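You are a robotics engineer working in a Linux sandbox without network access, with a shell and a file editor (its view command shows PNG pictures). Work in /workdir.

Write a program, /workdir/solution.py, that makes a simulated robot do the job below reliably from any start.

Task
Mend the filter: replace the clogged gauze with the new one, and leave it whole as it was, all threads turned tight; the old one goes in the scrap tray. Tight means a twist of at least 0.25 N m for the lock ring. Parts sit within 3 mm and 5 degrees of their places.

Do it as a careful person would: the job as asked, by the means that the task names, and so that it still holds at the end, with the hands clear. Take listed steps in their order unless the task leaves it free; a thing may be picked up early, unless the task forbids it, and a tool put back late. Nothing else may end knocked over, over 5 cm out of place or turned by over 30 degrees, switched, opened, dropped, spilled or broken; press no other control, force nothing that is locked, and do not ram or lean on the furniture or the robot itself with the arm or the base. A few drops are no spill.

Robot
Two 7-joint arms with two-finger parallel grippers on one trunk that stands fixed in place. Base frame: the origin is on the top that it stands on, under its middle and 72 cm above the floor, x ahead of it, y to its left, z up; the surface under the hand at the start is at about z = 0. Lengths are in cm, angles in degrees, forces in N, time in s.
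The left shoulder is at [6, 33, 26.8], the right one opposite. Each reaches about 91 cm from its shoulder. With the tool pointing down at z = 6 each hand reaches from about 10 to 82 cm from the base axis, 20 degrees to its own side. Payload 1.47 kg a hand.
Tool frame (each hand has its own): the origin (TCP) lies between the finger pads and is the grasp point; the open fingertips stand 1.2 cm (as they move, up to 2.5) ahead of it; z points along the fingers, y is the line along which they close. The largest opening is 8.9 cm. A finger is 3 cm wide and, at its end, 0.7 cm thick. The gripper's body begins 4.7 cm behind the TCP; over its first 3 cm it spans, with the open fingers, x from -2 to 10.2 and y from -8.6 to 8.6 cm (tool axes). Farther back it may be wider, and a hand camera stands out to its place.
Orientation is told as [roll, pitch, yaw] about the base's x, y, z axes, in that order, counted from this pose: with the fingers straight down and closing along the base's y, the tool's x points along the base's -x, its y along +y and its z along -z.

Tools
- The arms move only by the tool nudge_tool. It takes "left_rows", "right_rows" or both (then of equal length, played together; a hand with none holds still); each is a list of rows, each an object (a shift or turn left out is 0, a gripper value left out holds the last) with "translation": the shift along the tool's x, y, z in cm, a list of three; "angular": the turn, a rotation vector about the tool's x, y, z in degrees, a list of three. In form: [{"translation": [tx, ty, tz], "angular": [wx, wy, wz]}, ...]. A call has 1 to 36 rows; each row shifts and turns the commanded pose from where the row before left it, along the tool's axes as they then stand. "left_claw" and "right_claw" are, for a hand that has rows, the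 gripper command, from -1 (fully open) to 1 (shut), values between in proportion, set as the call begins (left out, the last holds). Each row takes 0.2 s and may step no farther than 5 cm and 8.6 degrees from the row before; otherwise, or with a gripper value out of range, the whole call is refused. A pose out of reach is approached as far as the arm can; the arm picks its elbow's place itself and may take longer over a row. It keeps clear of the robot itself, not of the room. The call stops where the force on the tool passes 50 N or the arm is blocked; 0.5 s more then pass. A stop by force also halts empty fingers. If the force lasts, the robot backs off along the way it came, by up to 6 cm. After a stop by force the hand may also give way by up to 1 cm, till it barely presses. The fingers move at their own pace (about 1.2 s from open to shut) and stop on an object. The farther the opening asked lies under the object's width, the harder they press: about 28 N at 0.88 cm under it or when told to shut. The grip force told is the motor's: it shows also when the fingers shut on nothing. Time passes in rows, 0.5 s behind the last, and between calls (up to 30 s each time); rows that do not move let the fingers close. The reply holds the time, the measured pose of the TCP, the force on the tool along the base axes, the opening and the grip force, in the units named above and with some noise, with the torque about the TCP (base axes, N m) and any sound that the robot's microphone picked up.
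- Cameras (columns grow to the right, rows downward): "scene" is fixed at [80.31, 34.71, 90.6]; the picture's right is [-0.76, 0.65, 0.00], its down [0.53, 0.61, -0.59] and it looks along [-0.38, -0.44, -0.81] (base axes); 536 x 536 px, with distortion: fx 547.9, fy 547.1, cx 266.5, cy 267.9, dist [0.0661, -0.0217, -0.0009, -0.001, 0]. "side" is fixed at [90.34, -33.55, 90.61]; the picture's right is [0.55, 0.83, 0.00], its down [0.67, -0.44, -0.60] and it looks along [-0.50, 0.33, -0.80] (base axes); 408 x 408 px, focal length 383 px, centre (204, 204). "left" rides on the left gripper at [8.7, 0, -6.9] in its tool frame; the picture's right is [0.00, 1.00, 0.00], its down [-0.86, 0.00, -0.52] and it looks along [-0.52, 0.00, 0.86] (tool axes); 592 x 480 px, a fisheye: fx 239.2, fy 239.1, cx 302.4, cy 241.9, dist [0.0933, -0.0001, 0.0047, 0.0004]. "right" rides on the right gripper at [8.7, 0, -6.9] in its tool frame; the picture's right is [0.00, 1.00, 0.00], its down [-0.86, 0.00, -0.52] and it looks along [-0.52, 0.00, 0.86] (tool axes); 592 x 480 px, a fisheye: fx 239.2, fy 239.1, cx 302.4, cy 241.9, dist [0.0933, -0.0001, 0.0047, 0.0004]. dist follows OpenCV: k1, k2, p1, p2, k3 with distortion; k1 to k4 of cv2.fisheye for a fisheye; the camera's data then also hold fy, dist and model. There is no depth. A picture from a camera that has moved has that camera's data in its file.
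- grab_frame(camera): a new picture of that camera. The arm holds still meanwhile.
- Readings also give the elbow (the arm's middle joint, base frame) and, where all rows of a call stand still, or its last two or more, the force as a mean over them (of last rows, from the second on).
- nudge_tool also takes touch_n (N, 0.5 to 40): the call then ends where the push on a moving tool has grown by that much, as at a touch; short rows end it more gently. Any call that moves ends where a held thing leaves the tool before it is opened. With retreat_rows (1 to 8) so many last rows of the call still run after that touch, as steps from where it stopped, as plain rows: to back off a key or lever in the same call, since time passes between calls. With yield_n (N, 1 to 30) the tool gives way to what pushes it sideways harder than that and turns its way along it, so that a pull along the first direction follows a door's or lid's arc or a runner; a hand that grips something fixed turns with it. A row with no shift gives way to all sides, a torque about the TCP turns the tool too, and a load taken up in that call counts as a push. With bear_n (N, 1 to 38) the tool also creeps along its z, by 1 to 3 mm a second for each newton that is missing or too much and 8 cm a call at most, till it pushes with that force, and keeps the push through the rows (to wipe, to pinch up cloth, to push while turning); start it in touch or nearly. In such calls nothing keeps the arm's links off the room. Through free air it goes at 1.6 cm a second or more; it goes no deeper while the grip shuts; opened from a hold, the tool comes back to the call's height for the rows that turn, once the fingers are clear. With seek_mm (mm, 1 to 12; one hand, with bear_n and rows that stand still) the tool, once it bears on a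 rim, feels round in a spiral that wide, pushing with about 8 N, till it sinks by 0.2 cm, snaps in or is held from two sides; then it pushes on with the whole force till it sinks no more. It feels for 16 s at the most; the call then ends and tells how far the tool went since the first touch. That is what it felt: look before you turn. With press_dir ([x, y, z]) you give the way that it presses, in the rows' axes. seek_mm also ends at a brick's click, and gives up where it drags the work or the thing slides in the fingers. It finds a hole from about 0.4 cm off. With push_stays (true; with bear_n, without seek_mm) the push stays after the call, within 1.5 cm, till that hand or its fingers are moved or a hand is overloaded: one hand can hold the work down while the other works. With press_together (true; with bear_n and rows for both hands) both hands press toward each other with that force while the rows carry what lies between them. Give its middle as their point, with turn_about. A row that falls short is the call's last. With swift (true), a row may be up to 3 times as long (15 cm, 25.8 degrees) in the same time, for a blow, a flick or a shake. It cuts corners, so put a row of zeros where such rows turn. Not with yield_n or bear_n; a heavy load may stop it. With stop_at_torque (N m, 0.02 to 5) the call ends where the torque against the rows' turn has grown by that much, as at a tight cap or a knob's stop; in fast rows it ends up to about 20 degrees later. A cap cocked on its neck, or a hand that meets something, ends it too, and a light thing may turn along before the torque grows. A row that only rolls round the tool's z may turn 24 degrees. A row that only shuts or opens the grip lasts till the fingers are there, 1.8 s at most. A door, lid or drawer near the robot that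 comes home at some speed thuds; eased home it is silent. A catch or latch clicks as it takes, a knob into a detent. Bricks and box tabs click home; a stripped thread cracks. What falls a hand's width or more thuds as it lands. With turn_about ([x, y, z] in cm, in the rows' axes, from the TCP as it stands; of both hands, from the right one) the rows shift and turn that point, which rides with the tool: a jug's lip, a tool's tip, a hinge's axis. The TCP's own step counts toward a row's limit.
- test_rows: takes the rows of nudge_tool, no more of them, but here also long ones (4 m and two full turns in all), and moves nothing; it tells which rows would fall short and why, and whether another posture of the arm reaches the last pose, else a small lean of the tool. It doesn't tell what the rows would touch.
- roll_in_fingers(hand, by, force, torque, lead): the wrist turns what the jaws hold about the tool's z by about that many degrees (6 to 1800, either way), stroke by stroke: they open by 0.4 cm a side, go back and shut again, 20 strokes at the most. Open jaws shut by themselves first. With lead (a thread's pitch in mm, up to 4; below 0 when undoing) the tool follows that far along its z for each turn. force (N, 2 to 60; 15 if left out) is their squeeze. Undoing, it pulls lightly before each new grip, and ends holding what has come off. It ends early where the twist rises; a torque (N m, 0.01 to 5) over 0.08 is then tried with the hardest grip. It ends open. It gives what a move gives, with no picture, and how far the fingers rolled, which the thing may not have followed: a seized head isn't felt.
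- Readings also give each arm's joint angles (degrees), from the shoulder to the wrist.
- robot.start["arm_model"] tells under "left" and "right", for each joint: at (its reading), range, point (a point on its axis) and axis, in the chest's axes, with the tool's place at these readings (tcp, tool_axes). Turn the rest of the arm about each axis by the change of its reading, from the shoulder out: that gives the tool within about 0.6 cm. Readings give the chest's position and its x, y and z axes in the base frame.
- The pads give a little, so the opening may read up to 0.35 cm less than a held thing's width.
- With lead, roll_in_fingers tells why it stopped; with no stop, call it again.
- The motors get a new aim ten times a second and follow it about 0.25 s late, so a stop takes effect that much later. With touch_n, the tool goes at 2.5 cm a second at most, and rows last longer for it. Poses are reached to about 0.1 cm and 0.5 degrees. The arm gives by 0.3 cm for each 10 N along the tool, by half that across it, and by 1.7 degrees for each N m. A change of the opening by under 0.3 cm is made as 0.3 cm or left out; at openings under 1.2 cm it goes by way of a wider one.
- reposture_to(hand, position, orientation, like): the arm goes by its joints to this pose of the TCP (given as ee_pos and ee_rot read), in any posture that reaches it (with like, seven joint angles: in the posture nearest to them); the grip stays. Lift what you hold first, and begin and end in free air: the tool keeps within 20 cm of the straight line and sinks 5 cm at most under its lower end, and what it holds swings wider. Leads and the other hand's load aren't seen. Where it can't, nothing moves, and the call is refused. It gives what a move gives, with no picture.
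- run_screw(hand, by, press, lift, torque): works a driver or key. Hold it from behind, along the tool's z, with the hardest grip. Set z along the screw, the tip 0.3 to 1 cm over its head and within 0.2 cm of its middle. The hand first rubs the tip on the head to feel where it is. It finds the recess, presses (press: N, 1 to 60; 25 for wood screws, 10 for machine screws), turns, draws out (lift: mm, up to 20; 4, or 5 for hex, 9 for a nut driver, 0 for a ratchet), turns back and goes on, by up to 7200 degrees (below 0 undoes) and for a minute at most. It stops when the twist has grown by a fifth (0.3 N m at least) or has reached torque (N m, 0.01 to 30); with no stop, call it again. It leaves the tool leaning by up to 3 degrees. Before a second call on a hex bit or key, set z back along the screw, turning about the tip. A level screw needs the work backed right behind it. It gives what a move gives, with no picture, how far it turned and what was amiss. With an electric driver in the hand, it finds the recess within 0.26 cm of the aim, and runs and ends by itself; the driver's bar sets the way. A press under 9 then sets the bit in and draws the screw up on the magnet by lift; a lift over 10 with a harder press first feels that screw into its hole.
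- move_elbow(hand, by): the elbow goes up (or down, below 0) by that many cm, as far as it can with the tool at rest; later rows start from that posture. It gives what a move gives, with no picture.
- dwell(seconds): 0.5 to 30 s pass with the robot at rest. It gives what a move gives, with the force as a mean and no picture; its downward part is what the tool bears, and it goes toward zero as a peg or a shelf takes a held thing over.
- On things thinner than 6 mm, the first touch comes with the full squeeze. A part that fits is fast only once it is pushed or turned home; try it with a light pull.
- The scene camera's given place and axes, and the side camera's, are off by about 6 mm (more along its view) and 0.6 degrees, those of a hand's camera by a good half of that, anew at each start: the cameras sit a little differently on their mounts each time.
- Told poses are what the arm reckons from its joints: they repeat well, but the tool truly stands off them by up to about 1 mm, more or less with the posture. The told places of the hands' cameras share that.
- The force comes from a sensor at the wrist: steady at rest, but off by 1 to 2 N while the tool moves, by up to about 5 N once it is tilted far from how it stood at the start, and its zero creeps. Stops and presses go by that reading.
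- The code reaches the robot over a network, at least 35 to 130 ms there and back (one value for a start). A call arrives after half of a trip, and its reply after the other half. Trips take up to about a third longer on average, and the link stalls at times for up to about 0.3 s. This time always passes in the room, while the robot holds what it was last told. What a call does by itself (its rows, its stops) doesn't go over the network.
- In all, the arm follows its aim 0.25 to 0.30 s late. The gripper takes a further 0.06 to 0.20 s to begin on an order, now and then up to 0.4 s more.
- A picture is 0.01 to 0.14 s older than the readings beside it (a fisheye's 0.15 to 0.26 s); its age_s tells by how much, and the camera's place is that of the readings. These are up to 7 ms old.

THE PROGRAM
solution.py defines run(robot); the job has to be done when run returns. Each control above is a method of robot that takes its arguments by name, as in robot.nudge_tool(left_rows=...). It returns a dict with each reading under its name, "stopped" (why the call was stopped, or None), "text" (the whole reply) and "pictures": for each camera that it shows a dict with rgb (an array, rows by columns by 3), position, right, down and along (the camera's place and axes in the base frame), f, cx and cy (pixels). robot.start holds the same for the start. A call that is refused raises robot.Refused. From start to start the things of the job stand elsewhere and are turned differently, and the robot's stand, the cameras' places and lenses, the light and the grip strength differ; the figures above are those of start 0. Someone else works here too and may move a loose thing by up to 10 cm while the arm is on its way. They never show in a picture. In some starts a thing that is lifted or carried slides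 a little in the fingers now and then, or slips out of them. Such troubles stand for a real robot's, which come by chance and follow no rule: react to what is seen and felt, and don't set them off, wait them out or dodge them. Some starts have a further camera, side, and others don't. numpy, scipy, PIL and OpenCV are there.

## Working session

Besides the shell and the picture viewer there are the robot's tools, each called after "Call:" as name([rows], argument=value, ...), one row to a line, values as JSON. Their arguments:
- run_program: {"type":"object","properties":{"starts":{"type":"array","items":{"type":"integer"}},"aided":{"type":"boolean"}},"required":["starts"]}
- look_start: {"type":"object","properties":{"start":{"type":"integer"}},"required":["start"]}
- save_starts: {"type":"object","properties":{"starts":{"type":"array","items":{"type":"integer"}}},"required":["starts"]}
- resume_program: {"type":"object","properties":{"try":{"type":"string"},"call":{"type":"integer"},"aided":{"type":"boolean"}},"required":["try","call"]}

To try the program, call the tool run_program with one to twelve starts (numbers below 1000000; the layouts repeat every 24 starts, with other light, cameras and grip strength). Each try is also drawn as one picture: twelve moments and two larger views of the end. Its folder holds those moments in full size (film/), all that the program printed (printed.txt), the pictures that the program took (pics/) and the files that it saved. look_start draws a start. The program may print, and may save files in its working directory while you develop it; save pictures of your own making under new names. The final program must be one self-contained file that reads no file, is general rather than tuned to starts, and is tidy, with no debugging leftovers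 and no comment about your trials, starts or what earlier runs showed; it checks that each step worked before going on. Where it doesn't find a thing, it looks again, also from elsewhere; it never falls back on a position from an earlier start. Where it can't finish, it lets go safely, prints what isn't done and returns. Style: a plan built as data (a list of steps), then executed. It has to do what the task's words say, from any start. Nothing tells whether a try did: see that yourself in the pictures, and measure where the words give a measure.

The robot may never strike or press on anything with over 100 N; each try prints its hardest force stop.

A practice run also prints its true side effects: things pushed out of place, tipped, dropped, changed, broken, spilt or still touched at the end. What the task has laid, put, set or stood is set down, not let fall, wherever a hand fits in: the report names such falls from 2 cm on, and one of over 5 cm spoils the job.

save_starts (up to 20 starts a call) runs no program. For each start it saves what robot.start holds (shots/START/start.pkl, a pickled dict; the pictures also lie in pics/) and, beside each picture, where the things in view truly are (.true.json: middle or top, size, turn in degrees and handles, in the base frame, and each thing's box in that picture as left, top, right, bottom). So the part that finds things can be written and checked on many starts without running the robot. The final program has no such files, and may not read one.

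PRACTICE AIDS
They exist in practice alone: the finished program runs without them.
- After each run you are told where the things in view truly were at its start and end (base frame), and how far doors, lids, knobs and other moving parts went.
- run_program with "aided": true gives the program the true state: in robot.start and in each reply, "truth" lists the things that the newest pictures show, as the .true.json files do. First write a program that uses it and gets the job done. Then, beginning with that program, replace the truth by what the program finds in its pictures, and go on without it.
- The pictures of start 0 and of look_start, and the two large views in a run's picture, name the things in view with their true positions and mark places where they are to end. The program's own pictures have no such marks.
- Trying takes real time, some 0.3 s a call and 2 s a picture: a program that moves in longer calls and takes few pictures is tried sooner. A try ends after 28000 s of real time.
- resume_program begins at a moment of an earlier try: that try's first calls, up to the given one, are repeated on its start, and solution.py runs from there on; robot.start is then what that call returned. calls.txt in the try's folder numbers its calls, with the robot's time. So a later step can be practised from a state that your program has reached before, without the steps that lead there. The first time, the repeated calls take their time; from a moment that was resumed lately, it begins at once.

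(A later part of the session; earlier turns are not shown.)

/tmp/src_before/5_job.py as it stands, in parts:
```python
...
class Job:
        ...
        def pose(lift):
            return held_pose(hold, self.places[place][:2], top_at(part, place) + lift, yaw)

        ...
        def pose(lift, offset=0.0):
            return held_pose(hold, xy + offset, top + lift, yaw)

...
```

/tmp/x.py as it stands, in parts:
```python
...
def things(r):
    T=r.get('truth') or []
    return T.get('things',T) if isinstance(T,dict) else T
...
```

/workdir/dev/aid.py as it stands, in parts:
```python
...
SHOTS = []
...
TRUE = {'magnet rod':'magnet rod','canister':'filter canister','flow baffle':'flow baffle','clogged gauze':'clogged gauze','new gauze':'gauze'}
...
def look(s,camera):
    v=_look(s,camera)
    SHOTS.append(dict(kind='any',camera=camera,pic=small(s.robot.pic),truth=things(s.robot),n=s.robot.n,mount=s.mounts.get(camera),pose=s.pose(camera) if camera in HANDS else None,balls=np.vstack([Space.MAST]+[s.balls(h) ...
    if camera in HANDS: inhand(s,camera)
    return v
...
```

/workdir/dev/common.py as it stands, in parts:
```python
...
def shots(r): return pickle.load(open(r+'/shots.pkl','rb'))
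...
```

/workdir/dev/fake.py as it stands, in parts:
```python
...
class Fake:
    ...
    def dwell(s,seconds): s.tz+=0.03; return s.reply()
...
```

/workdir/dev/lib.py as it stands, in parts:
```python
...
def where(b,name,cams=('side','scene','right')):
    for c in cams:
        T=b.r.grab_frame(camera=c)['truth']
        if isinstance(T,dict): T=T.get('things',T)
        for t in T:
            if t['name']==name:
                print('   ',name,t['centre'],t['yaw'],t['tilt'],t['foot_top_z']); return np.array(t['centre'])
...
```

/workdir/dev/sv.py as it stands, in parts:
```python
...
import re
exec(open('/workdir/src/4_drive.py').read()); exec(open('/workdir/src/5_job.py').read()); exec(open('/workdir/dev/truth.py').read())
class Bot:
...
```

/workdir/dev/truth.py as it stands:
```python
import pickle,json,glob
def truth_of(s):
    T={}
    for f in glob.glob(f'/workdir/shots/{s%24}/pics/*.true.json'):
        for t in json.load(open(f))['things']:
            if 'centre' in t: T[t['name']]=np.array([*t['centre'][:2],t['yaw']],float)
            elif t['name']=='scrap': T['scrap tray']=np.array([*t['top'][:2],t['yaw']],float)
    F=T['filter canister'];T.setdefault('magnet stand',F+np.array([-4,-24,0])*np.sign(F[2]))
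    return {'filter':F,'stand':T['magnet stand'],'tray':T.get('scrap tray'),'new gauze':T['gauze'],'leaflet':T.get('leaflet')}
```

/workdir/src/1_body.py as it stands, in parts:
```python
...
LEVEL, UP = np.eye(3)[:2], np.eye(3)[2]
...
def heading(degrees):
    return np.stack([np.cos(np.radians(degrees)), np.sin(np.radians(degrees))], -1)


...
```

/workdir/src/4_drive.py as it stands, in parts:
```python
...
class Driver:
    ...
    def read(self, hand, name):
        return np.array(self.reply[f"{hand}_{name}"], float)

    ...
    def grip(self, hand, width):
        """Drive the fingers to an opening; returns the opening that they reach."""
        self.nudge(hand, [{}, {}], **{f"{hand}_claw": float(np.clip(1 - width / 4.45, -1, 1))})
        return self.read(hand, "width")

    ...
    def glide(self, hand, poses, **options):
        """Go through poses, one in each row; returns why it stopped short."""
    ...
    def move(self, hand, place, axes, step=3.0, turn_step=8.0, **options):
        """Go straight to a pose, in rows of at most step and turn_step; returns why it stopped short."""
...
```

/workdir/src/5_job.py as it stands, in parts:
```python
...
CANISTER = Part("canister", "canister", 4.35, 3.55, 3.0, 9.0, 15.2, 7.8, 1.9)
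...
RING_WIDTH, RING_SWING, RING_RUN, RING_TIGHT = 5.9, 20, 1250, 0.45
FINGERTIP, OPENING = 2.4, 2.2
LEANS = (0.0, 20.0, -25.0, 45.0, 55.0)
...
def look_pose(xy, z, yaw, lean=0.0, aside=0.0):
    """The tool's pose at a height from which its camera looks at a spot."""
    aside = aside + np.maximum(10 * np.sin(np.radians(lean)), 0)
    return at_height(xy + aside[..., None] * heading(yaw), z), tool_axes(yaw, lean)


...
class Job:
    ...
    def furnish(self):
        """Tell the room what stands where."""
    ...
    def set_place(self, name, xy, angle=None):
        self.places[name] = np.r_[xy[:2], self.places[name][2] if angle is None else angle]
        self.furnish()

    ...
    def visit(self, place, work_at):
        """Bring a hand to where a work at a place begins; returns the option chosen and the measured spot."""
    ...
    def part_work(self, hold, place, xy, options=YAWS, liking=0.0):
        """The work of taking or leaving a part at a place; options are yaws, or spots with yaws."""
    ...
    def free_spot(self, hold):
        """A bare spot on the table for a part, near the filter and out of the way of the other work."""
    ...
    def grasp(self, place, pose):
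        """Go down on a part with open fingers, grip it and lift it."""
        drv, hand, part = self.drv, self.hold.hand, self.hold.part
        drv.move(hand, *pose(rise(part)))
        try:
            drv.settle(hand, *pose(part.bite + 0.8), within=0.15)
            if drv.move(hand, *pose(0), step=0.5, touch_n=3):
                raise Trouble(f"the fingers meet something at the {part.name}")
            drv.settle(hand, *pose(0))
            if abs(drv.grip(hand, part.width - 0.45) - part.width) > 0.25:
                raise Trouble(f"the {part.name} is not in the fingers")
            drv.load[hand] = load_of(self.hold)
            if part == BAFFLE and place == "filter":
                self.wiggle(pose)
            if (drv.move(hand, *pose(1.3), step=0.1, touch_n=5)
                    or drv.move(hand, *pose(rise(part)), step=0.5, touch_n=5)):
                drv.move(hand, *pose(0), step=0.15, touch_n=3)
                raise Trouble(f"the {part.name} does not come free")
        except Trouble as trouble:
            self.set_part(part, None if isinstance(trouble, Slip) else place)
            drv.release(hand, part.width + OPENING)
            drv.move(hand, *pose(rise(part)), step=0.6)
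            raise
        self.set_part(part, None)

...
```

```bash
cd /workdir; ls dev; ls runs | tail -30; cat dev/x0.py; cat dev/common.py; cat dev/fake.py
```

```text
aid.py
build.sh
cam0.py
col.py
common.py
e1.py
e10.py
e11.py
e12.py
e13.py
e14.py
e15.py
e16.py
e17.py
e18.py
e19.py
e2.py
e20.py
e21.py
e22.py
e3.py
e4.py
e5.py
e6.py
e7.py
e8.py
e9.py
f1.py
f2.py
f3.py
f4.py
fake.py
fit1.py
fit2.py
fkcheck.py
g1.py
g2.py
g3.py
g4.py
g5.py
g6.py
g7.py
g8.py
g9.py
h1.py
h2.py
h3.py
held.py
kin0.py
lib.py
list.py
mk.sh
mont.py
ov.py
ov2.py
prof.py
rect.py
rooms.pkl
shape.py
sv.py
t1.py
t2.py
t2b.py
t3.py
t4.py
t5.py
t6.py
t7.py
t8.py
t9.py
tab.py
tile.py
truth.py
x0.py
x1.py
x2.py
x3.py
x4.py
x5.py
x6.py
034_start29
034_start31
034_start33
034_start36
034_start38
034_start39
034_start41
034_start45
035_start24
036_start24
037_start24
038_start24
039_start28
040_start49
040_start54
042_start56
042_start58
042_start59
042_start61
042_start64
042_start66
042_start67
042_start68
042_start70
042_start71
042_start73
043_start64
044_start64
045_start64
046_start64

np.set_printoptions(precision=2, suppress=True, linewidth=220)
def things(r):
    T=r.get('truth') or []
    return T.get('things',T) if isinstance(T,dict) else T
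def true(robot,cam,name):
    for t in things(robot.grab_frame(camera=cam)):
        if t['name']==name: return t
def tz(d,h,xy):
    lever,force=(d.pose(h)[0][:2]-xy)/100,d.read(h,'contact_force')
    return d.read(h,'torque')[2]+lever[0]*force[1]-lever[1]*force[0]
def az(d,h):
    a=d.pose(h)[1]; return np.degrees(np.arctan2(-a[0,1],a[1,1]))
import sys,pickle,time,glob,os,json
import numpy as np, cv2
exec(''.join(open('/workdir/src/'+f).read() for f in ('1_body.py','2_room.py','3_sight.py')))
np.set_printoptions(precision=2,suppress=True,linewidth=200)
def sheet(ims,c,out='view/a.png'):
    ims=list(ims)
    while len(ims)%c: ims.append(np.zeros_like(ims[0]))
    cv2.imwrite(out,np.vstack([np.hstack(ims[i:i+c]) for i in range(0,len(ims),c)]))
def shots(r): return pickle.load(open(r+'/shots.pkl','rb'))
def view_of(s,fix=True):
    p=dict(s['pic']); p['rgb']=cv2.imdecode(p.pop('jpg'),1)
    if fix and s['pose'] is not None: p['position']=s['pose'][0]+s['pose'][1]@(8.67,0,-6.92)
    return View(p,s['balls'],np.zeros(6) if s['mount'] is None else s['mount'])
def runs(*pats): return [r for p in pats for r in sorted(glob.glob('runs/'+p+'_*')) if os.path.exists(r+'/shots.pkl')]
def crop(v,P,half=50,k=3,pts=None):
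    c=v.pixels(np.array(P,float)[None])[0]
    M=np.float32([[k,0,k*half-k*c[0]],[0,k,k*half-k*c[1]]])
    im=cv2.warpAffine(v.rgb.astype(np.uint8)[...,::-1].copy(),M,(2*half*k,2*half*k),flags=cv2.INTER_CUBIC)
    if pts is not None:
        for u in v.pixels(pts): cv2.circle(im,tuple(np.round(M@np.r_[u,1]).astype(int)),1,(255,0,255),-1)
    return im
# kinematic stand-in for the robot: tests the planning on the layouts, with the true places
import sys,time,pickle
src=''.join(open('/workdir/src/'+f).read() for f in sorted(__import__('os').listdir('/workdir/src')) if f.endswith('.py'))
exec(src); exec(open('/workdir/dev/truth.py').read())
np.set_printoptions(precision=1,suppress=True,linewidth=200)
rooms=pickle.load(open('/workdir/dev/rooms.pkl','rb'))
class Fake:
    class Refused(Exception): pass
    def __init__(s,n):
        s.start=pickle.load(open(f'/workdir/shots/{n}/start.pkl','rb')); s.A={h:Arm(s.start,h) for h in HANDS}
        s.q={h:np.array(s.start[h+'_joint angles'],float) for h in HANDS}; s.w={h:8.9 for h in HANDS}; s.n=0; s.swings=0; s.tz=0; s.ring=0
    def reply(s,stopped=None):
        s.n+=1; r={'stopped':stopped}
        for h in HANDS:
            p,R=s.A[h].pose(s.q[h])
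            r.update({h+'_ee_pos':p[0],h+'_ee_rot':Rotation.from_matrix(R[0]@TOOL_DOWN).as_euler('xyz',degrees=True),h+'_joint angles':s.q[h],h+'_width':s.w[h],h+'_finger_force':20.0,h+'_contact_force':np.zeros(3),h+'_torque':np.array([0,0,s.tz])})
        return r
    def dwell(s,seconds): s.tz+=0.03; return s.reply()
    def reposture_to(s,hand,position,orientation,like): s.q[hand]=np.array(like); s.swings+=1; return s.reply()
    def nudge_tool(s,**kw):
        h='left' if 'left_rows' in kw else 'right'; A=s.A[h]; p,R=[x[0] for x in A.pose(s.q[h])]
        if h+'_claw' in kw:
            w=(1-kw[h+'_claw'])*4.45
            s.w[h]=next((x for x,d in ((2.4,.45),(4.35,.45),(3.15,.45),(2.9,.45),(5.9,1)) if abs(w+d-x)<1e-3),w)
        for row in kw[h+'_rows']:
            p=p+R@np.array(row.get('translation',[0,0,0]),float); R=R@Rotation.from_rotvec(row.get('angular',[0,0,0]),degrees=True).as_matrix()
            q,ok=A.solve(s.q[h],p,R); s.q[h]=q[0]
            if not ok[0]: print('   !! unreachable',h,p,q[0]); return s.reply('blocked')
        if kw.get('touch_n')==2: return s.reply('touch')
        if 'stop_at_torque' in kw:
            s.ring+=abs(sum(r['angular'][2] for r in kw[h+'_rows']))
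            if s.ring>1090: return s.reply('torque')
        return s.reply()
class Bare:
    def shows(s,c,p): return np.ones(p.shape[:2])
    def sees(s,p): return np.ones(p.shape[:2],bool)
def test(n,verbose=False,move=None):
    T=truth_of(n); out=[]; F=Fake(n)
    def survey(s):
        s.room.table,s.room.leaflet=rooms[n]; s.views=[Bare()]
        if T['leaflet'] is not None: s.room.leaflet=T['leaflet']
        s.drv.fence_in(); s.drv.choose_homes(T['filter'][:2])
        if verbose: print(s.drv.homes,[a.fence for a in s.drv.arms.values()])
        for k in ('filter','tray','stand','new gauze'):
            p=T[k] if T[k] is not None else print('no',k)
            s.set_place(k,p,p[2])
        s.drv.mounts={h:np.zeros(6) for h in HANDS}; s.axis={h:T['filter'][:2] for h in HANDS}
        if move: move(s)
    Job.measure=lambda s,h,v,p:s.places[p][:2]
    Job.press_home=lambda s,p:0.0
    globals()['fit_outline']=lambda *a:(None,1.0)
    Driver.look=lambda s,c:None
    Driver.view=lambda s,c,p:None
    Job.log=lambda s,*w: (print(*w) if verbose else None, out.append('|') if w[0]=='STEP' else None)
    def take(s,work):
        o=_take(s,work)
        if o is None: return None
        sl=s.slack_ahead(work,o); st=s.arms[work.hand].strain(s.posture(work.hand)[None])[0]
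        if verbose: print('   took',work.hand,work.near,o,'%.1f'%sl,s.posture(work.hand).round())
        out.append('%s%.1f'%(work.hand[0],sl)+('*'*int(st/80))); return o
    Driver.take=take
    def pick(s,hold):
        if hold.lean: out.append('L%d'%hold.lean)
        _pick(s,hold)
    Job.pick=pick
    Job.feel_in=lambda s,pose,*a:(s.drv.move(s.hold.hand,*pose(0)),(np.zeros(2),0.0))[1]
    PLAN[0]=PLAN[0]._replace(action=survey); PLAN[1]=PLAN[1]._replace(action=lambda s:None)
    t0=time.time(); run(F); print(n,' '.join(out),'swings',F.swings,'%.0fs'%(time.time()-t0),flush=True)
_take=Driver.take; _pick=Job.pick
if __name__=='__main__':
    for n in sys.argv[1:]: test(int(n),len(sys.argv)==2)
```

```bash
cd /workdir; ls runs/042_start61 runs/042_start61/film; cat runs/042_start61/printed.txt | head -40; tail -60 runs/042_start61/log.txt | cut -c1-260
```

```text
runs/042_start61:
calls.txt
film
film.png
log.txt
pics
printed.txt
shots.pkl
solution.py

runs/042_start61/film:
00_0s.png
01_48s.png
02_118s.png
03_187s.png
04_294s.png
05_456s.png
06_703s.png
07_867s.png
08_904s.png
09_952s.png
10_1042s.png
11_1076s.png
Trouble with the step 'fit the magnet rod': the part has slipped from the right hand.
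Trouble with the step 'fit the magnet rod': the magnet rod is not found.
Trouble with the step 'fit the magnet rod': the magnet rod is not found.
Trouble with the step 'fit the magnet rod': the magnet rod is not found.
Trouble with the step 'fit the magnet rod': the magnet rod is not found.
Not done: fit the magnet rod; take the hands away.
calls 777 t 1076 cpu 40
#544 t875 measure filter knob expected [16.01 20.01] 16.9 true [23.   8.2  3.1 81. ] error None found None score 0.12
   took right option -60.0 slack 1.4 [ 77. -33.  -1. 159.  -1.  54. -44.] strain 3
#548 t880 measure stand knob expected [12.06 -3.98] 6.6 true [23.   8.2  3.1 81. ] error None found None score 0.11
   took right option -45.0 slack 1.7 [ 81. -32.  -6. 158.  -4.  54. -57.] strain 16
#559 t888 measure stand knob expected [12.06 -3.98] 6.6 true [23.   8.2  3.1 81. ] error None found None score 0.09
   took right option -45.0 slack 1.7 [ 81. -32.  -6. 158.  -4.  54. -57.] strain 16
#570 t896 measure stand knob expected [12.06 -3.98] 6.6 true [23.   8.2  3.1 81. ] error None found None score 0.10
   took right option -45.0 slack 1.7 [ 81. -32.  -6. 158.  -4.  54. -57.] strain 16
#581 t903 measure stand knob expected [12.06 -3.98] 6.6 true [23.   8.2  3.1 81. ] error None found None score 0.11
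#589 t908 STEP fit the magnet rod
   took right option 60.0 slack 2.7 [  79.   16.   -0.   91.    0.   73. -161.] strain 1
#595 t917 measure filter knob expected [16.01 20.01] 16.9 true [23.   8.2  3.1 81. ] error None found None score 0.12
   took right option 60.0 slack 2.7 [  79.   16.   -0.   91.    0.   73. -161.] strain 1
#598 t919 measure filter knob expected [16.01 20.01] 16.9 true [23.   8.2  3.1 81. ] error None found None score 0.12
   took right option 60.0 slack 2.7 [  79.   16.   -0.   91.    0.   73. -161.] strain 1
#601 t921 measure filter knob expected [16.01 20.01] 16.9 true [23.   8.2  3.1 81. ] error None found None score 0.14
   took right option 45.0 slack 2.2 [  76.   16.    3.   92.   -1.   72. -146.] strain 6
#604 t924 measure filter knob expected [16.01 20.01] 16.9 true [23.   8.2  3.1 81. ] error None found None score 0.14
   took right option -45.0 slack 1.7 [ 81. -32.  -6. 159.  -4.  53. -56.] strain 16
#608 t929 measure stand knob expected [12.06 -3.98] 6.6 true [23.   8.2  3.1 81. ] error None found None score 0.10
   took right option -45.0 slack 1.7 [ 81. -32.  -6. 159.  -4.  54. -56.] strain 16
#619 t936 measure stand knob expected [12.06 -3.98] 6.6 true [23.   8.2  3.1 81. ] error None found None score 0.10
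   took right option -45.0 slack 1.7 [ 81. -32.  -6. 159.  -4.  54. -56.] strain 16
#630 t944 measure stand knob expected [12.06 -3.98] 6.6 true [23.   8.2  3.1 81. ] error None found None score 0.11
   took right option -60.0 slack 1.4 [ 78. -33.  -2. 159.  -2.  54. -43.] strain 7
#641 t951 measure stand knob expected [12.06 -3.98] 6.6 true [23.   8.2  3.1 81. ] error None found None score 0.09
#649 t956 STEP fit the magnet rod
   took right option 60.0 slack 2.7 [  77.   16.    2.   92.   -1.   72. -161.] strain 4
#655 t965 measure filter knob expected [16.01 20.01] 16.9 true [23.   8.2  3.1 81. ] error None found None score 0.12
   took right option 60.0 slack 2.7 [  77.   16.    2.   92.   -1.   72. -161.] strain 4
#658 t967 measure filter knob expected [16.01 20.01] 16.9 true [23.   8.2  3.1 81. ] error None found None score 0.15
   took right option 45.0 slack 2.2 [  78.   15.    1.   92.   -0.   72. -147.] strain 2
#661 t970 measure filter knob expected [16.01 20.01] 16.9 true [23.   8.2  3.1 81. ] error None found None score 0.13
   took right option 60.0 slack 2.7 [  76.   16.    3.   92.   -1.   72. -161.] strain 7
#664 t972 measure filter knob expected [16.01 20.01] 16.9 true [23.   8.2  3.1 81. ] error None found None score 0.12
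   took right option -60.0 slack 1.4 [ 77. -33.  -1. 159.  -1.  54. -44.] strain 3
#668 t978 measure stand knob expected [12.06 -3.98] 6.6 true [23.   8.2  3.1 81. ] error None found None score 0.10
   took right option -60.0 slack 1.4 [ 77. -33.  -1. 159.  -1.  54. -44.] strain 3
#679 t985 measure stand knob expected [12.06 -3.98] 6.6 true [23.   8.2  3.1 81. ] error None found None score 0.10
   took right option -60.0 slack 1.4 [ 77. -33.  -1. 159.  -1.  54. -44.] strain 3
#690 t993 measure stand knob expected [12.06 -3.98] 6.6 true [23.   8.2  3.1 81. ] error None found None score 0.09
   took right option -60.0 slack 1.4 [ 77. -33.  -1. 159.  -1.  54. -44.] strain 3
#701 t1000 measure stand knob expected [12.06 -3.98] 6.6 true [23.   8.2  3.1 81. ] error None found None score 0.10
#709 t1005 STEP fit the magnet rod
   took right option 60.0 slack 2.7 [  76.   16.    3.   92.   -1.   72. -161.] strain 6
#715 t1014 measure filter knob expected [16.01 20.01] 16.9 true [23.   8.2  3.1 81. ] error None found None score 0.13
   took right option 150.0 slack 2.6 [ 66.  14.  17.  95.  -4.  72. 114.] strain 36
#720 t1024 measure filter knob expected [16.01 20.01] 16.9 true [23.   8.2  3.1 81. ] error None found None score 0.12
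   took right option 60.0 slack 2.7 [  77.   16.    2.   92.   -1.   72. -161.] strain 4
#725 t1033 measure filter knob expected [16.01 20.01] 16.9 true [23.   8.2  3.1 81. ] error None found None score 0.14
   took right option 60.0 slack 2.7 [  77.   16.    2.   92.   -1.   72. -161.] strain 4
#728 t1036 measure filter knob expected [16.01 20.01] 16.9 true [23.   8.2  3.1 81. ] error None found None score 0.13
   took right option -45.0 slack 1.7 [ 81. -32.  -6. 158.  -4.  54. -57.] strain 17
#732 t1041 measure stand knob expected [12.06 -3.98] 6.6 true [23.   8.2  3.1 81. ] error None found None score 0.10
   took right option -45.0 slack 1.7 [ 81. -32.  -6. 158.  -4.  54. -57.] strain 17
#743 t1048 measure stand knob expected [12.06 -3.98] 6.6 true [23.   8.2  3.1 81. ] error None found None score 0.11
   took right option -45.0 slack 1.7 [ 81. -32.  -6. 158.  -4.  54. -57.] strain 17
#754 t1056 measure stand knob expected [12.06 -3.98] 6.6 true [23.   8.2  3.1 81. ] error None found None score 0.09
   took right option -45.0 slack 1.7 [ 81. -32.  -6. 158.  -4.  54. -57.] strain 17
#765 t1063 measure stand knob expected [12.06 -3.98] 6.6 true [23.   8.2  3.1 81. ] error None found None score 0.08
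```

```bash
cd /workdir; cat > /tmp/q.py <<'E'
exec(open('dev/common.py').read())
S=shots('runs/042_start61')
for s in S[::-1]:
    if s['camera']=='scene':
        for t in s['truth']: print({k:v for k,v in t.items() if k!='box'})
        break
names={}
for s in S:
    for t in s['truth']: names.setdefault(t['name'],t)
for n,t in names.items(): print(n,t)
E
python3 /tmp/q.py | cut -c1-420; sed -n 505,530p runs/042_start61/calls.txt | cut -c1-220; sed -n 305,322p runs/042_start70/calls.txt | cut -c1-220
```

```text
{'name': 'filter canister', 'centre': [16.0, 20.0, 11.3], 'size': [5.0, 5.0, 7.8], 'yaw': -167.0, 'tilt': 0, 'foot_top_z': [7.4, 15.2]}
{'name': 'magnet rod', 'centre': [23.0, 8.2, 1.0], 'size': [2.4, 2.4, 6.1], 'yaw': -95.0, 'tilt': 81, 'foot_top_z': [-1.2, 3.1]}
{'name': 'lock ring', 'centre': [16.0, 20.0, 7.3], 'size': [5.9, 5.9, 2.3], 'yaw': -48.0, 'tilt': 0, 'foot_top_z': [6.2, 8.5]}
{'name': 'clogged gauze', 'centre': [11.0, 52.1, 3.3], 'size': [2.9, 2.9, 5.8], 'yaw': -146.0, 'tilt': 0, 'foot_top_z': [0.4, 6.2]}
{'name': 'scrap', 'top': [12.4, 51.6, 0.4], 'size': [13.4, 10.4], 'yaw': 92.0}
{'name': 'magnet stand', 'centre': [12.0, -4.0, 1.5], 'size': [4.8, 4.8, 3.0], 'yaw': 90.0, 'tilt': 0, 'foot_top_z': [0.0, 3.0]}
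{'name': 'scrap tray', 'centre': [12.4, 51.6, 1.3], 'size': [14.0, 11.0, 2.5], 'yaw': 92.0, 'tilt': 0, 'foot_top_z': [0.0, 2.5]}
gauze {'name': 'gauze', 'centre': [14.5, 4.4, 2.9], 'size': [2.9, 2.9, 5.8], 'yaw': 113.0, 'tilt': 0, 'foot_top_z': [0.0, 5.8]}
filter canister {'name': 'filter canister', 'centre': [16.0, 20.0, 11.3], 'size': [5.0, 5.0, 7.8], 'yaw': 90.0, 'tilt': 0, 'foot_top_z': [7.4, 15.2]}
magnet rod {'name': 'magnet rod', 'centre': [16.0, 20.0, 13.9], 'size': [2.4, 2.4, 6.1], 'yaw': 90.0, 'tilt': 0, 'foot_top_z': [10.8, 16.9]}
lock ring {'name': 'lock ring', 'centre': [16.0, 20.0, 7.3], 'size': [5.9, 5.9, 2.3], 'yaw': 90.0, 'tilt': 0, 'foot_top_z': [6.2, 8.5]}
scrap {'name': 'scrap', 'top': [12.4, 51.6, 0.4], 'size': [13.4, 10.4], 'yaw': 92.0}
leaflet {'name': 'leaflet', 'centre': [-16.2, 34.9, 13.3], 'size': [42.0, 19.3, 26.5], 'yaw': 109.0, 'tilt': 0, 'foot_top_z': [0.0, 26.5]}
magnet stand {'name': 'magnet stand', 'centre': [12.0, -4.0, 1.5], 'size': [4.8, 4.8, 3.0], 'yaw': 90.0, 'tilt': 0, 'foot_top_z': [0.0, 3.0]}
scrap tray {'name': 'scrap tray', 'centre': [12.4, 51.6, 1.3], 'size': [14.0, 11.0, 2.5], 'yaw': 92.0, 'tilt': 0, 'foot_top_z': [0.0, 2.5]}
flow baffle {'name': 'flow baffle', 'centre': [16.0, 20.0, 13.0], 'size': [3.2, 3.2, 1.8], 'yaw': 91.0, 'tilt': 0, 'foot_top_z': [12.1, 13.9]}
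clogged gauze {'name': 'clogged gauze', 'centre': [15.9, 20.0, 9.9], 'size': [2.9, 2.9, 5.8], 'yaw': 90.0, 'tilt': 0, 'foot_top_z': [7.0, 12.8]}
505 830.6 s nudge_tool
506 832.0 s nudge_tool
507 834.1 s nudge_tool
508 835.8 s reposture_to
509 838.0 s reposture_to
510 839.4 s reposture_to
511 840.6 s dwell
512 840.7 s grab_frame
513 842.4 s nudge_tool
514 843.5 s nudge_tool
515 844.6 s dwell
516 846.2 s nudge_tool
517 847.0 s nudge_tool
518 848.1 s dwell
519 849.1 s nudge_tool
520 850.2 s dwell
521 852.5 s nudge_tool
522 855.9 s nudge_tool
523 859.3 s nudge_tool
524 861.2 s reposture_to
525 862.9 s nudge_tool
526 864.5 s nudge_tool
527 866.7 s reposture_to
528 867.8 s dwell
529 867.9 s grab_frame
530 869.3 s reposture_to
305 509.1 s grab_frame
306 510.1 s nudge_tool
307 511.2 s nudge_tool
308 512.3 s dwell
309 514.5 s nudge_tool
310 515.4 s nudge_tool
311 516.5 s dwell
312 517.4 s nudge_tool
313 518.5 s dwell
314 520.6 s nudge_tool
315 524.0 s nudge_tool
316 528.1 s nudge_tool
317 531.0 s reposture_to
318 532.9 s nudge_tool
319 534.5 s nudge_tool
320 536.1 s reposture_to
321 537.2 s dwell
322 537.3 s grab_frame
```

View /workdir/runs/042_start61/film.png

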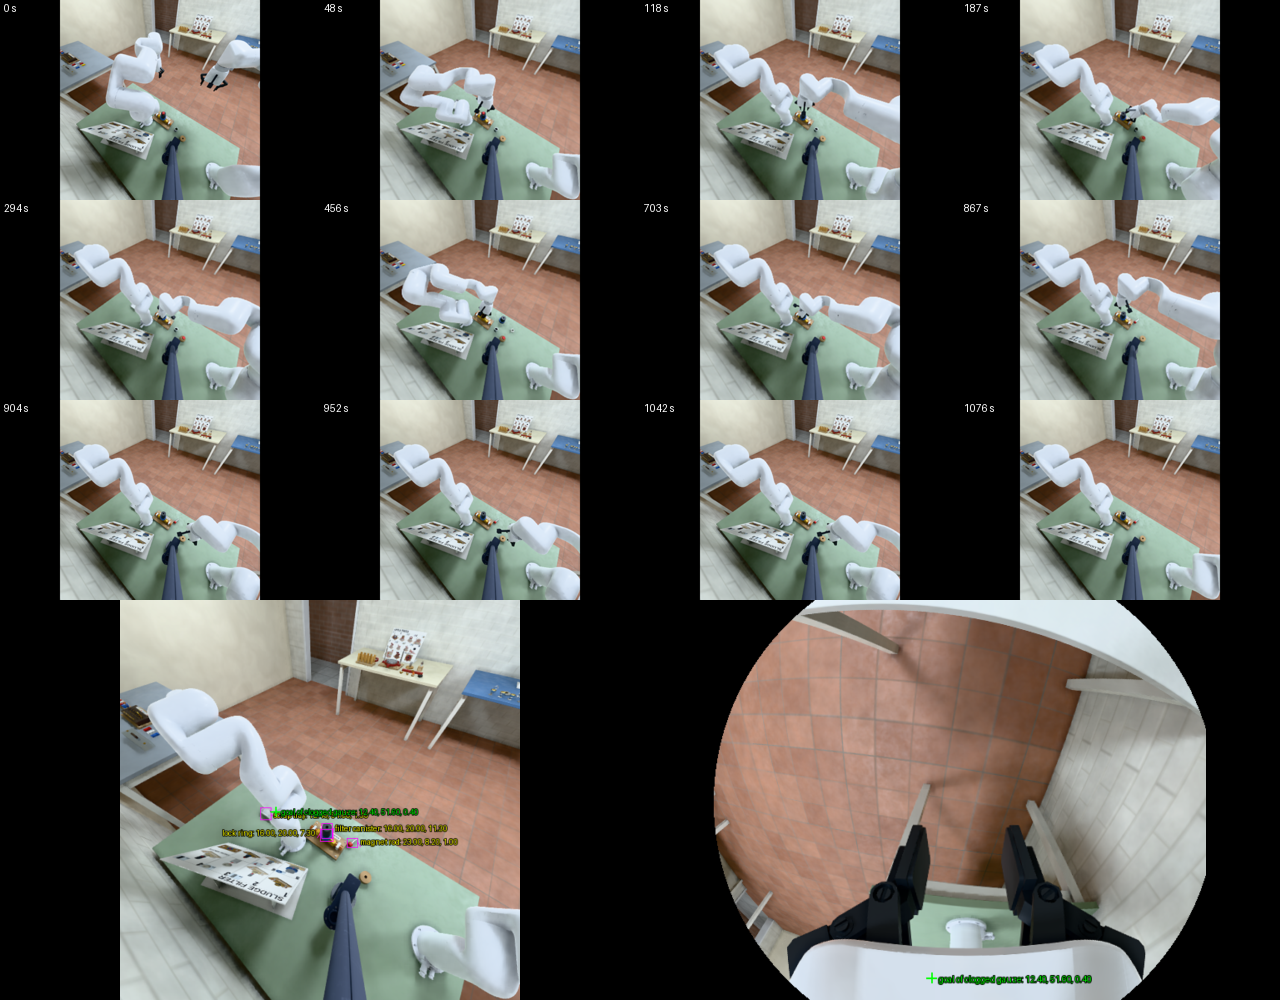

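```bash
cd /workdir; python3 - <<'E'
import re
p='src/5_job.py'; s=open(p).read()
s=s.replace("""            if abs(drv.grip(hand, part.width - 0.45) - part.width) > 0.25:""","""            if abs(drv.grip(hand, part.width - SQUEEZE) - part.width) > 0.3:""")
s=s.replace("""FINGERTIP, OPENING = 2.4, 2.2""","""FINGERTIP, OPENING, SQUEEZE = 2.4, 2.2, 0.9""")
s=s.replace("""            if (drv.move(hand, *pose(1.3), step=0.1, touch_n=5)
                    or""","""            if (drv.move(hand, *pose(1.3), step=0.1, touch_n=12 if part == CANISTER else 5)
                    or""")
open(p,'w').write(s)
E
sed -i 's/(2.4,.45),(4.35,.45),(3.15,.45),(2.9,.45)/(2.4,.9),(4.35,.9),(3.15,.9),(2.9,.9)/' dev/fake.py
cat > dev/y1.py <<'E'

RNG=np.random.default_rng(int(abs(time.time()*1000))%100000)
def put(s,place):
    drv,hold=s.drv,s.hold; hand,part=hold.hand,hold.part
    s.set_place(part.name,s.free_spot(hold),0.0)
    yaw,xy=s.visit(part.name,lambda xy:s.part_work(hold,part.name,xy))
    p,R=drv.pose(hand); h=RNG.uniform(0,11); v=RNG.choice([0.0,4.0]); d=heading(RNG.uniform(0,360))
    drv.move(hand,p+h*UP-np.r_[d*v*0.6,0],R)
    drv.load[hand]=[]; p=drv.aim[hand][0]
    drv.glide(hand,[(p+np.r_[d*v*0.2*k,0],R) for k in range(1,7)],**{hand+'_claw':-0.6})
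    drv.robot.dwell(seconds=4)
    for c in (hand,'scene'):
        drv.look(c)
        T=[t for t in things(drv.robot) if t['name']==TRUE[part.name] or part==CANISTER and t['name']=='lock ring']
        if T: break
    print('DROP',part.name,'from z %.0f v %.0f at'%(p[2],v),p[:2].round(),[(t['centre'],t['tilt']) for t in T])
    s.where[part]=None
    for t in T: s.strays.append(np.r_[t['centre'][:2],0])
    s.furnish()
    if T and hand==c:
        drv.move(hand,*look_pose(np.array(T[0]['centre'][:2]),15.0,yaw)) if np.linalg.norm(np.array(T[0]['centre'][:2])-p[:2])<5 else None
        drv.look(hand); SHOTS[-1].update(kind='dropped',part=part.name)
Job.put=put
PLAN=PLAN[:9]
E
cat dev/aid.py dev/y1.py > /tmp/x.py; sh dev/build.sh /tmp/x.py
```

```text
(no output)
```

Call:
run_program(starts=[0,24,48,2,6,9], aided=true)

```text
start 0: the program ran to its end; ended at 580 s after 358 calls; force stops 0; side effects: sf gauze old was dropped, not set down; picture: runs/047_start0/film.png
truly, at the start (base frame, cm): gauze middle [50.5, -20.4, 2.9], turned -143.0 degrees; filter canister middle [41.0, -15.0, 11.3], turned 90.0 degrees; magnet rod middle [41.0, -15.0, 13.9], turned 90.0 degrees; lock ring middle [41.0, -15.0, 7.3], turned 90.0 degrees; scrap top [45.6, 16.0, 0.4], turned 111.0 degrees; magnet stand middle [37.0, -39.0, 1.5], turned 90.0 degrees; leaflet middle [20.0, 4.4, 13.3], turned 100.0 degrees; scrap tray middle [45.6, 16.0, 1.3], turned 111.0 degrees
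truly, at the end (base frame, cm): gauze middle [50.8, -21.2, 2.9], turned -138.0 degrees; flow baffle middle [48.5, -18.1, 0.9], turned 81.0 degrees; filter canister middle [37.5, -1.5, 3.9], turned 78.0 degrees; magnet rod middle [47.5, -35.1, 3.1], turned 82.0 degrees; lock ring middle [37.5, -1.6, 1.2], turned 130.0 degrees; clogged gauze middle [53.4, -14.5, 2.9], turned 48.0 degrees; scrap top [45.6, 16.0, 0.4], turned 111.0 degrees
DROP magnet rod from z 16 v 0 at [ 47. -35.] [([47.5, -35.1, 3.1], 0)]
Trouble with the step 'set the canister and ring aside': the part has slipped from the right hand.
DROP canister from z 20 v 0 at [37. -1.] [([37.5, -1.5, 3.9], 0), ([37.5, -1.6, 1.2], 0)]
MOVED gauze [50.5, -20.4, 2.9] [50.8, -21.2, 2.9] call 283
DROP flow baffle from z 14 v 0 at [ 50. -11.] [([48.5, -18.1, 0.9], 0)]
DROP clogged gauze from z 23 v 4 at [49. -6.] [([53.4, -14.5, 2.9], 180)]
Trouble with the step 'fit the new gauze': the left arm has no room at the new gauze.
Trouble with the step 'fit the new gauze': the left arm has no room at the new gauze.
Trouble with the step 'fit the new gauze': the left arm has no room at the new gauze.
Trouble with the step 'fit the new gauze': the right arm has no room at the new gauze.
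Trouble with the step 'fit the new gauze': the right arm has no room at the new gauze.
Not done: fit the new gauze.
calls 358 t 580 cpu 41

start 24: the program ran to its end; ended at 488 s after 285 calls; force stops 0; side effects: sf baffle on the floor; sf gauze old was dropped, not set down; picture: runs/047_start24/film.png
truly, at the start (base frame, cm): gauze middle [50.5, -20.4, 2.9], turned -143.0 degrees; filter canister middle [41.0, -15.0, 11.3], turned 90.0 degrees; magnet rod middle [41.0, -15.0, 13.9], turned 90.0 degrees; lock ring middle [41.0, -15.0, 7.3], turned 90.0 degrees; scrap top [45.6, 16.0, 0.4], turned 111.0 degrees; leaflet middle [20.0, 4.4, 13.3], turned 100.0 degrees; magnet stand middle [37.0, -39.0, 1.5], turned 90.0 degrees; scrap tray middle [45.6, 16.0, 1.3], turned 111.0 degrees
truly, at the end (base frame, cm): gauze middle [50.7, -21.0, 2.9], turned -143.0 degrees; flow baffle middle [265.2, -46.7, -70.4], turned -25.0 degrees; filter canister middle [52.2, -16.3, 2.8], turned 125.0 degrees; magnet rod middle [47.4, -34.8, 3.1], turned 81.0 degrees; lock ring middle [51.5, -16.6, 2.9], turned 118.0 degrees; clogged gauze middle [53.6, -7.6, 1.5], turned -173.0 degrees; scrap top [45.6, 16.0, 0.4], turned 111.0 degrees
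DROP magnet rod from z 17 v 0 at [ 47. -35.] [([47.4, -34.8, 3.1], 0)]
MOVED gauze [50.5, -20.4, 2.9] [50.7, -21.0, 2.9] call 172
DROP canister from z 21 v 0 at [54. -5.] [([52.2, -16.3, 2.8], 86), ([51.5, -16.6, 2.9], 90)]
DROP flow baffle from z 11 v 0 at [54.  0.] []
DROP clogged gauze from z 24 v 0 at [53. -3.] [([53.6, -7.6, 1.5], 90)]
Trouble with the step 'fit the new gauze': the right arm has no room at the new gauze.
Trouble with the step 'fit the new gauze': the left arm has no room at the new gauze.
Trouble with the step 'fit the new gauze': the left arm has no room at the new gauze.
Trouble with the step 'fit the new gauze': the left arm has no room at the new gauze.
Trouble with the step 'fit the new gauze': the left arm has no room at the new gauze.
Not done: fit the new gauze.
calls 285 t 488 cpu 34

start 48: the program ran to its end; ended at 460 s after 258 calls; force stops 0; side effects: sf bowl on the floor; sf ring on the floor; sf magnet on the floor; sf gauze old was dropped, not set down; picture: runs/047_start48/film.png
truly, at the start (base frame, cm): gauze middle [50.5, -20.4, 2.9], turned -143.0 degrees; filter canister middle [41.0, -15.0, 11.3], turned 90.0 degrees; magnet rod middle [41.0, -15.0, 13.9], turned 90.0 degrees; lock ring middle [41.0, -15.0, 7.3], turned 90.0 degrees; scrap top [45.6, 16.0, 0.4], turned 111.0 degrees; scrap tray middle [45.6, 16.0, 1.3], turned 111.0 degrees; magnet stand middle [37.0, -39.0, 1.5], turned 90.0 degrees; leaflet middle [20.0, 4.4, 13.3], turned 100.0 degrees
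truly, at the end (base frame, cm): 
DROP magnet rod from z 20 v 0 at [ 50. -34.] [([74.4, -61.6, -71.0], 81)]
DROP canister from z 21 v 4 at [ 56. -36.] [([76.1, -29.9, -69.2], 85), ([76.2, -29.9, -69.1], 90)]
DROP flow baffle from z 15 v 4 at [ 53. -37.] []
DROP clogged gauze from z 24 v 0 at [ 50. -34.] []
DROP new gauze from z 25 v 4 at [ 48. -34.] []
The filter is mended.
calls 258 t 460 cpu 18

start 2: the program ran to its end; ended at 460 s after 254 calls; force stops 0; side effects: sf gauze old was dropped, not set down; picture: runs/047_start2/film.png
truly, at the start (base frame, cm): gauze middle [39.8, -47.0, 2.9], turned -76.0 degrees; filter canister middle [41.0, -15.0, 11.3], turned 90.0 degrees; magnet rod middle [41.0, -15.0, 13.9], turned 90.0 degrees; lock ring middle [41.0, -15.0, 7.3], turned 90.0 degrees; scrap top [42.7, 12.5, 0.4], turned 117.0 degrees; magnet stand middle [37.0, -39.0, 1.5], turned 90.0 degrees; leaflet middle [20.9, 0.8, 13.3], turned 95.0 degrees; scrap tray middle [42.7, 12.5, 1.3], turned 117.0 degrees
truly, at the end (base frame, cm): 
DROP magnet rod from z 16 v 4 at [ 52. -33.] [([52.3, -33.6, 3.1], 0)]
DROP canister from z 23 v 0 at [54. -5.] [([53.7, -5.7, 3.9], 0), ([53.7, -5.7, 1.2], 0)]
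DROP flow baffle from z 11 v 0 at [ 39. -29.] []
DROP clogged gauze from z 25 v 0 at [ 41. -29.] []
DROP new gauze from z 17 v 4 at [ 41. -27.] []
The filter is mended.
calls 254 t 460 cpu 19

start 6: the program ran to its end; ended at 464 s after 272 calls; force stops 0; side effects: sf gauze old was dropped, not set down; picture: runs/047_start6/film.png
truly, at the start (base frame, cm): gauze middle [33.1, -25.9, 2.9], turned -55.0 degrees; filter canister middle [41.0, -15.0, 11.3], turned 90.0 degrees; magnet rod middle [41.0, -15.0, 13.9], turned 90.0 degrees; lock ring middle [41.0, -15.0, 7.3], turned 90.0 degrees; scrap top [38.6, 12.6, 0.4], turned 112.0 degrees; leaflet middle [18.6, 4.2, 13.3], turned 92.0 degrees; magnet stand middle [37.0, -39.0, 1.5], turned 90.0 degrees; scrap tray middle [38.6, 12.6, 1.3], turned 112.0 degrees
truly, at the end (base frame, cm): gauze middle [22.7, -23.0, 1.5], turned -77.0 degrees; flow baffle middle [50.3, -50.3, 1.6], turned 105.0 degrees; filter canister middle [46.5, 1.1, 2.7], turned 48.0 degrees; magnet rod middle [47.5, -34.9, 3.1], turned 77.0 degrees; lock ring middle [48.3, -0.8, 3.0], turned 47.0 degrees; clogged gauze middle [29.8, -31.6, 1.5], turned -121.0 degrees; scrap top [38.6, 12.6, 0.4], turned 112.0 degrees; magnet stand middle [37.0, -39.0, 1.5], turned 90.0 degrees; leaflet middle [18.6, 4.2, 13.3], turned 92.0 degrees; scrap tray middle [38.6, 12.6, 1.3], turned 112.0 degrees
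DROP magnet rod from z 19 v 0 at [ 47. -35.] [([47.5, -34.9, 3.1], 0)]
DROP canister from z 27 v 4 at [52. -4.] [([46.5, 1.1, 2.7], 98), ([48.3, -0.8, 3.0], 94)]
DROP flow baffle from z 20 v 0 at [ 47. -51.] [([50.3, -50.3, 1.6], 90)]
DROP clogged gauze from z 24 v 4 at [ 24. -29.] [([29.8, -31.6, 1.5], 90)]
MOVED gauze [33.1, -25.9, 2.9] [22.7, -23.0, 1.5] call 269
DROP new gauze from z 22 v 4 at [ 27. -22.] [([22.7, -23.0, 1.5], 90)]
The filter is mended.
calls 272 t 464 cpu 21

start 9: the program ran to its end; ended at 594 s after 376 calls; force stops 0; side effects: sf gauze old was dropped, not set down; picture: runs/047_start9/film.png
truly, at the start (base frame, cm): gauze middle [42.5, -46.1, 2.9], turned 109.0 degrees; filter canister middle [41.0, -15.0, 11.3], turned 90.0 degrees; magnet rod middle [41.0, -15.0, 13.9], turned 90.0 degrees; lock ring middle [41.0, -15.0, 7.3], turned 90.0 degrees; scrap top [45.8, 9.1, 0.4], turned 100.0 degrees; magnet stand middle [37.0, -39.0, 1.5], turned 90.0 degrees; scrap tray middle [45.8, 9.1, 1.3], turned 100.0 degrees; leaflet middle [20.1, -1.4, 13.3], turned 85.0 degrees
truly, at the end (base frame, cm): 
DROP magnet rod from z 17 v 4 at [ 49. -13.] [([49.1, -13.0, 3.1], 0)]
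DROP canister from z 24 v 4 at [ 30. -33.] [([29.8, -32.1, 3.9], 0), ([29.9, -32.1, 1.2], 0)]
DROP flow baffle from z 15 v 4 at [50. -5.] []
DROP clogged gauze from z 25 v 0 at [54. -5.] []
DROP new gauze from z 18 v 4 at [ 50. -29.] []
The filter is mended.
calls 376 t 593 cpu 20
```

```bash
cd /workdir; grep -n -B12 -A25 "left the tool" runs/047_start0/log.txt | cut -c1-230 | head -90; echo; tail -40 runs/047_start2/log.txt | cut -c1-230; grep -c . runs/047_start9/log.txt;  grep -n "STEP\|put \|heard" runs/047_start9/log.txt | cut -c1-200
```

```text
28-#110 t182 STEP run the lock ring off
29-   took right option -150.0 slack 4.3 [ 32. -15.  -4. 130.  -2.  65.  -2.] strain 11
30-#114 t189 measure filter canister expected [ 40.97 -14.94] 15.2 true [ 41.  -15.   15.2   0. ] error [0.01 0.02] found [ 41.01 -14.98] score 0.46
31-#123 t209 stroke 300 10.92 None [  28.   -3.   -1.  142.    0.   41. -153.]
32-#129 t227 stroke 300 11.09 None [  22.   -4.    5.  142.    1.   41. -153.]
33-#137 t246 stroke 300 11.23 None [  18.   -4.    9.  142.    1.   41. -154.]
34-#143 t262 stroke 300 11.34 None [  16.   -4.   11.  142.    1.   42. -154.]
35-#149 t279 stroke 300 11.34 None [  15.   -4.   12.  142.    1.   42. -154.]
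36-#152 t284 STEP set the canister and ring aside
37-#152 t284 hold right canister 0.0
38-   took right option 0.0 slack 5.3 [  29.   -7.   -4.  122.   -0.   65. -155.] strain 8
39-#156 t288 measure filter canister expected [ 40.97 -14.94] 15.2 true [ 41.  -15.   15.2   0. ] error [-0.05  0.06] found [ 40.95 -14.94] score 0.45
40:   #165 nudge_tool stopped in row 8 (right hand): the held thing left the tool; the commanded pose is now the measured one
41-#167 t307 STEP run the lock ring off
42-#167 t307 STEP set the canister and ring aside
43-   no room right ('canister',)
44-   took right option 0.0 slack 5.4 [  29.   -7.   -5.  123.   -1.   64. -155.] strain 10
45-#227 t397 measure filter canister expected [ 40.97 -14.94] 15.2 true [ 41.  -15.   15.2   0. ] error [-0.07  0.14] found [ 40.93 -14.86] score 0.46
46-#227 t397 hold right canister 0.0
47-   took right option -120.0 slack 3.3 [ 25. -22.  -2. 137.  -1.  66. -36.] strain 4
48-#231 t403 measure filter canister expected [ 40.97 -14.94] 15.2 true [ 41.  -15.   15.2   0. ] error [0.05 0.04] found [ 41.05 -14.96] score 0.45
49-#243 inhand canister lean 0.0 off [-0.1   0.11 -0.01] tilt 0 width 4.28 force 22.3
50-#243 t422 beneath baffle 0.49
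51-   #245 posture off [ 53.  -1.  -7. 128.  -0.  53.   1.] [-19.   0.  19.   0.   0.  -0.  -0.]
52-   took right option -135.0 slack 2.5 [ 34.  -1.  12. 128.   0.  52.   1.] strain 24
53-#247 inhand canister lean 0.0 off [-0.04  0.14  0.03] tilt 0 width 4.28 force 22.1
54-#247 t427 measure canister None expected [40.  2.] 0.0 true None error None found [40.  2.] score 0.00
55-   #249 nudge_tool heard: thud
56-#255 t439 STEP set the flow baffle aside
57-#255 t439 hold right flow baffle 0.0
58-   took right option -150.0 slack 4.6 [ 27. -19.   0. 136.   0.  63.  -3.] strain 0
59-#259 t443 measure filter baffle expected [ 40.97 -14.94] 13.9 true [ 41.  -15.   13.9   0. ] error [-0.07 -0.04] found [ 40.93 -15.04] score 0.47
60-#275 inhand flow baffle lean 0.0 off [0.13 0.08 0.02] tilt 1 width 3.12 force 22.8
61-#275 t473 beneath gauze 0.46
62-   took right option -165.0 slack 3.0 [ 13.  14.  14. 122.  -4.  45.  15.] strain 32
63-#278 inhand flow baffle lean 0.0 off [ 0.2   0.11 -0.  ] tilt 1 width 3.12 force 22.5
64-#278 t476 measure flow baffle None expected [ 52. -10.] 0.0 true None error None found [ 52. -10.] score 0.00
65-   #280 nudge_tool heard: thud

   took right option -150.0 slack 5.1 [ 33. -15.  -5. 130.  -1.  65.  -2.] strain 12
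#115 t200 measure filter canister expected [ 41.08 -15.02] 15.2 true [ 41.  -15.   15.2   0. ] error [0.04 0.02] found [ 41.04 -14.98] score 0.47
#124 t220 stroke 300 10.96 None [  29.   -4.   -2.  142.   -0.   41. -153.]
#130 t238 stroke 300 11.13 None [  22.   -4.    5.  142.    0.   42. -153.]
#136 t255 stroke 300 11.29 None [  18.   -4.    9.  142.    1.   42. -153.]
#142 t271 stroke 300 11.38 None [  17.   -4.   10.  142.    1.   42. -154.]
#148 t288 stroke 300 11.39 None [  16.   -4.   12.  142.    1.   42. -154.]
#151 t294 STEP set the canister and ring aside
#151 t294 hold right canister 0.0
   took right option 0.0 slack 5.3 [  28.   -7.   -3.  122.   -1.   65. -155.] strain 8
#155 t298 measure filter canister expected [ 41.08 -15.02] 15.2 true [ 41.  -15.   15.2   0. ] error [ 0.04 -0.02] found [ 41.04 -15.02] score 0.51
#167 inhand canister lean 0.0 off [ 0.06 -0.03 -0.04] tilt 0 width 4.32 force 23.2
#167 t318 beneath baffle 0.38
   took right option -60.0 slack 3.4 [ 32.  20.  -2. 101.   1.  59. -90.] strain 5
#170 inhand canister lean 0.0 off [-0.01 -0.03 -0.01] tilt 0 width 4.32 force 22.8
#170 t322 measure canister None expected [52. -1.] 0.0 true None error None found [52. -1.] score 0.00
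   #172 nudge_tool heard: thud
#178 t334 STEP set the flow baffle aside
#178 t334 hold right flow baffle 0.0
   took right option -60.0 slack 6.7 [ 27. -14.  -3. 132.  -1.  62. -96.] strain 7
#182 t339 measure filter baffle expected [ 41.08 -15.02] 13.9 true [ 41.  -15.   13.9   0. ] error [ 0.08 -0.08] found [ 41.08 -15.08] score 0.45
#198 inhand flow baffle lean 0.0 off [ 0.06 -0.03  0.03] tilt 1 width 3.12 force 27.4
#198 t369 beneath gauze 0.5
   took right option 105.0 slack 2.5 [  8. -14.  -0. 154.  -0.  40.  82.] strain 1
#201 inhand flow baffle lean 0.0 off [ 0.12 -0.03 -0.06] tilt 1 width 3.12 force 27.1
#201 t375 measure flow baffle None expected [ 40. -31.] 0.0 true None error None found [ 40. -31.] score 0.00
#208 t386 STEP put the clogged gauze in the scrap tray
#208 t386 hold right clogged gauze 0.0
   took right option 60.0 slack 6.8 [ 27. -10.   2. 130.   0.  60. 149.] strain 4
#212 t392 measure filter gauze expected [ 41.08 -15.02] 12.8 true None error None found [ 41. -15.] score 0.50
   took right option 60.0 slack 3.4 [  5. -16.   1. 148.   0.  48. 126.] strain 2
#224 t412 measure clogged gauze None expected [ 40. -31.] 0.0 true None error None found [ 40. -31.] score 0.00
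   #226 nudge_tool heard: thud, thud
#231 t424 STEP fit the new gauze
#231 t424 hold right new gauze 0.0
   took right option 105.0 slack 3.6 [-16. -17.  -4. 148.  -1.  49.  56.] strain 9
#235 t430 measure new gauze gauze expected [ 39.5 -47. ] 5.8 true None error None found [ 39.78 -46.98] score 0.45
   took right option 60.0 slack 3.4 [  5. -16.   2. 148.   1.  48. 126.] strain 4
#247 t450 measure new gauze None expected [ 40. -31.] 0.0 true None error None found [ 40. -31.] score 0.00
   #249 nudge_tool heard: thud
87
1:#0 t0 STEP look over the table
3:#16 t26 STEP learn how the hand cameras sit
17:#59 t106 STEP put the magnet rod in its stand
24:#84 t145 STEP break the lock ring loose
28:#110 t190 STEP run the lock ring off
53:#259 t411 STEP set the canister and ring aside
63:   #280 nudge_tool heard: thud
64:#286 t451 STEP set the flow baffle aside
73:   #320 nudge_tool heard: thud
74:#325 t508 STEP put the clogged gauze in the scrap tray
80:   #343 nudge_tool heard: thud
81:#348 t547 STEP fit the new gauze
87:   #371 nudge_tool heard: thud
```

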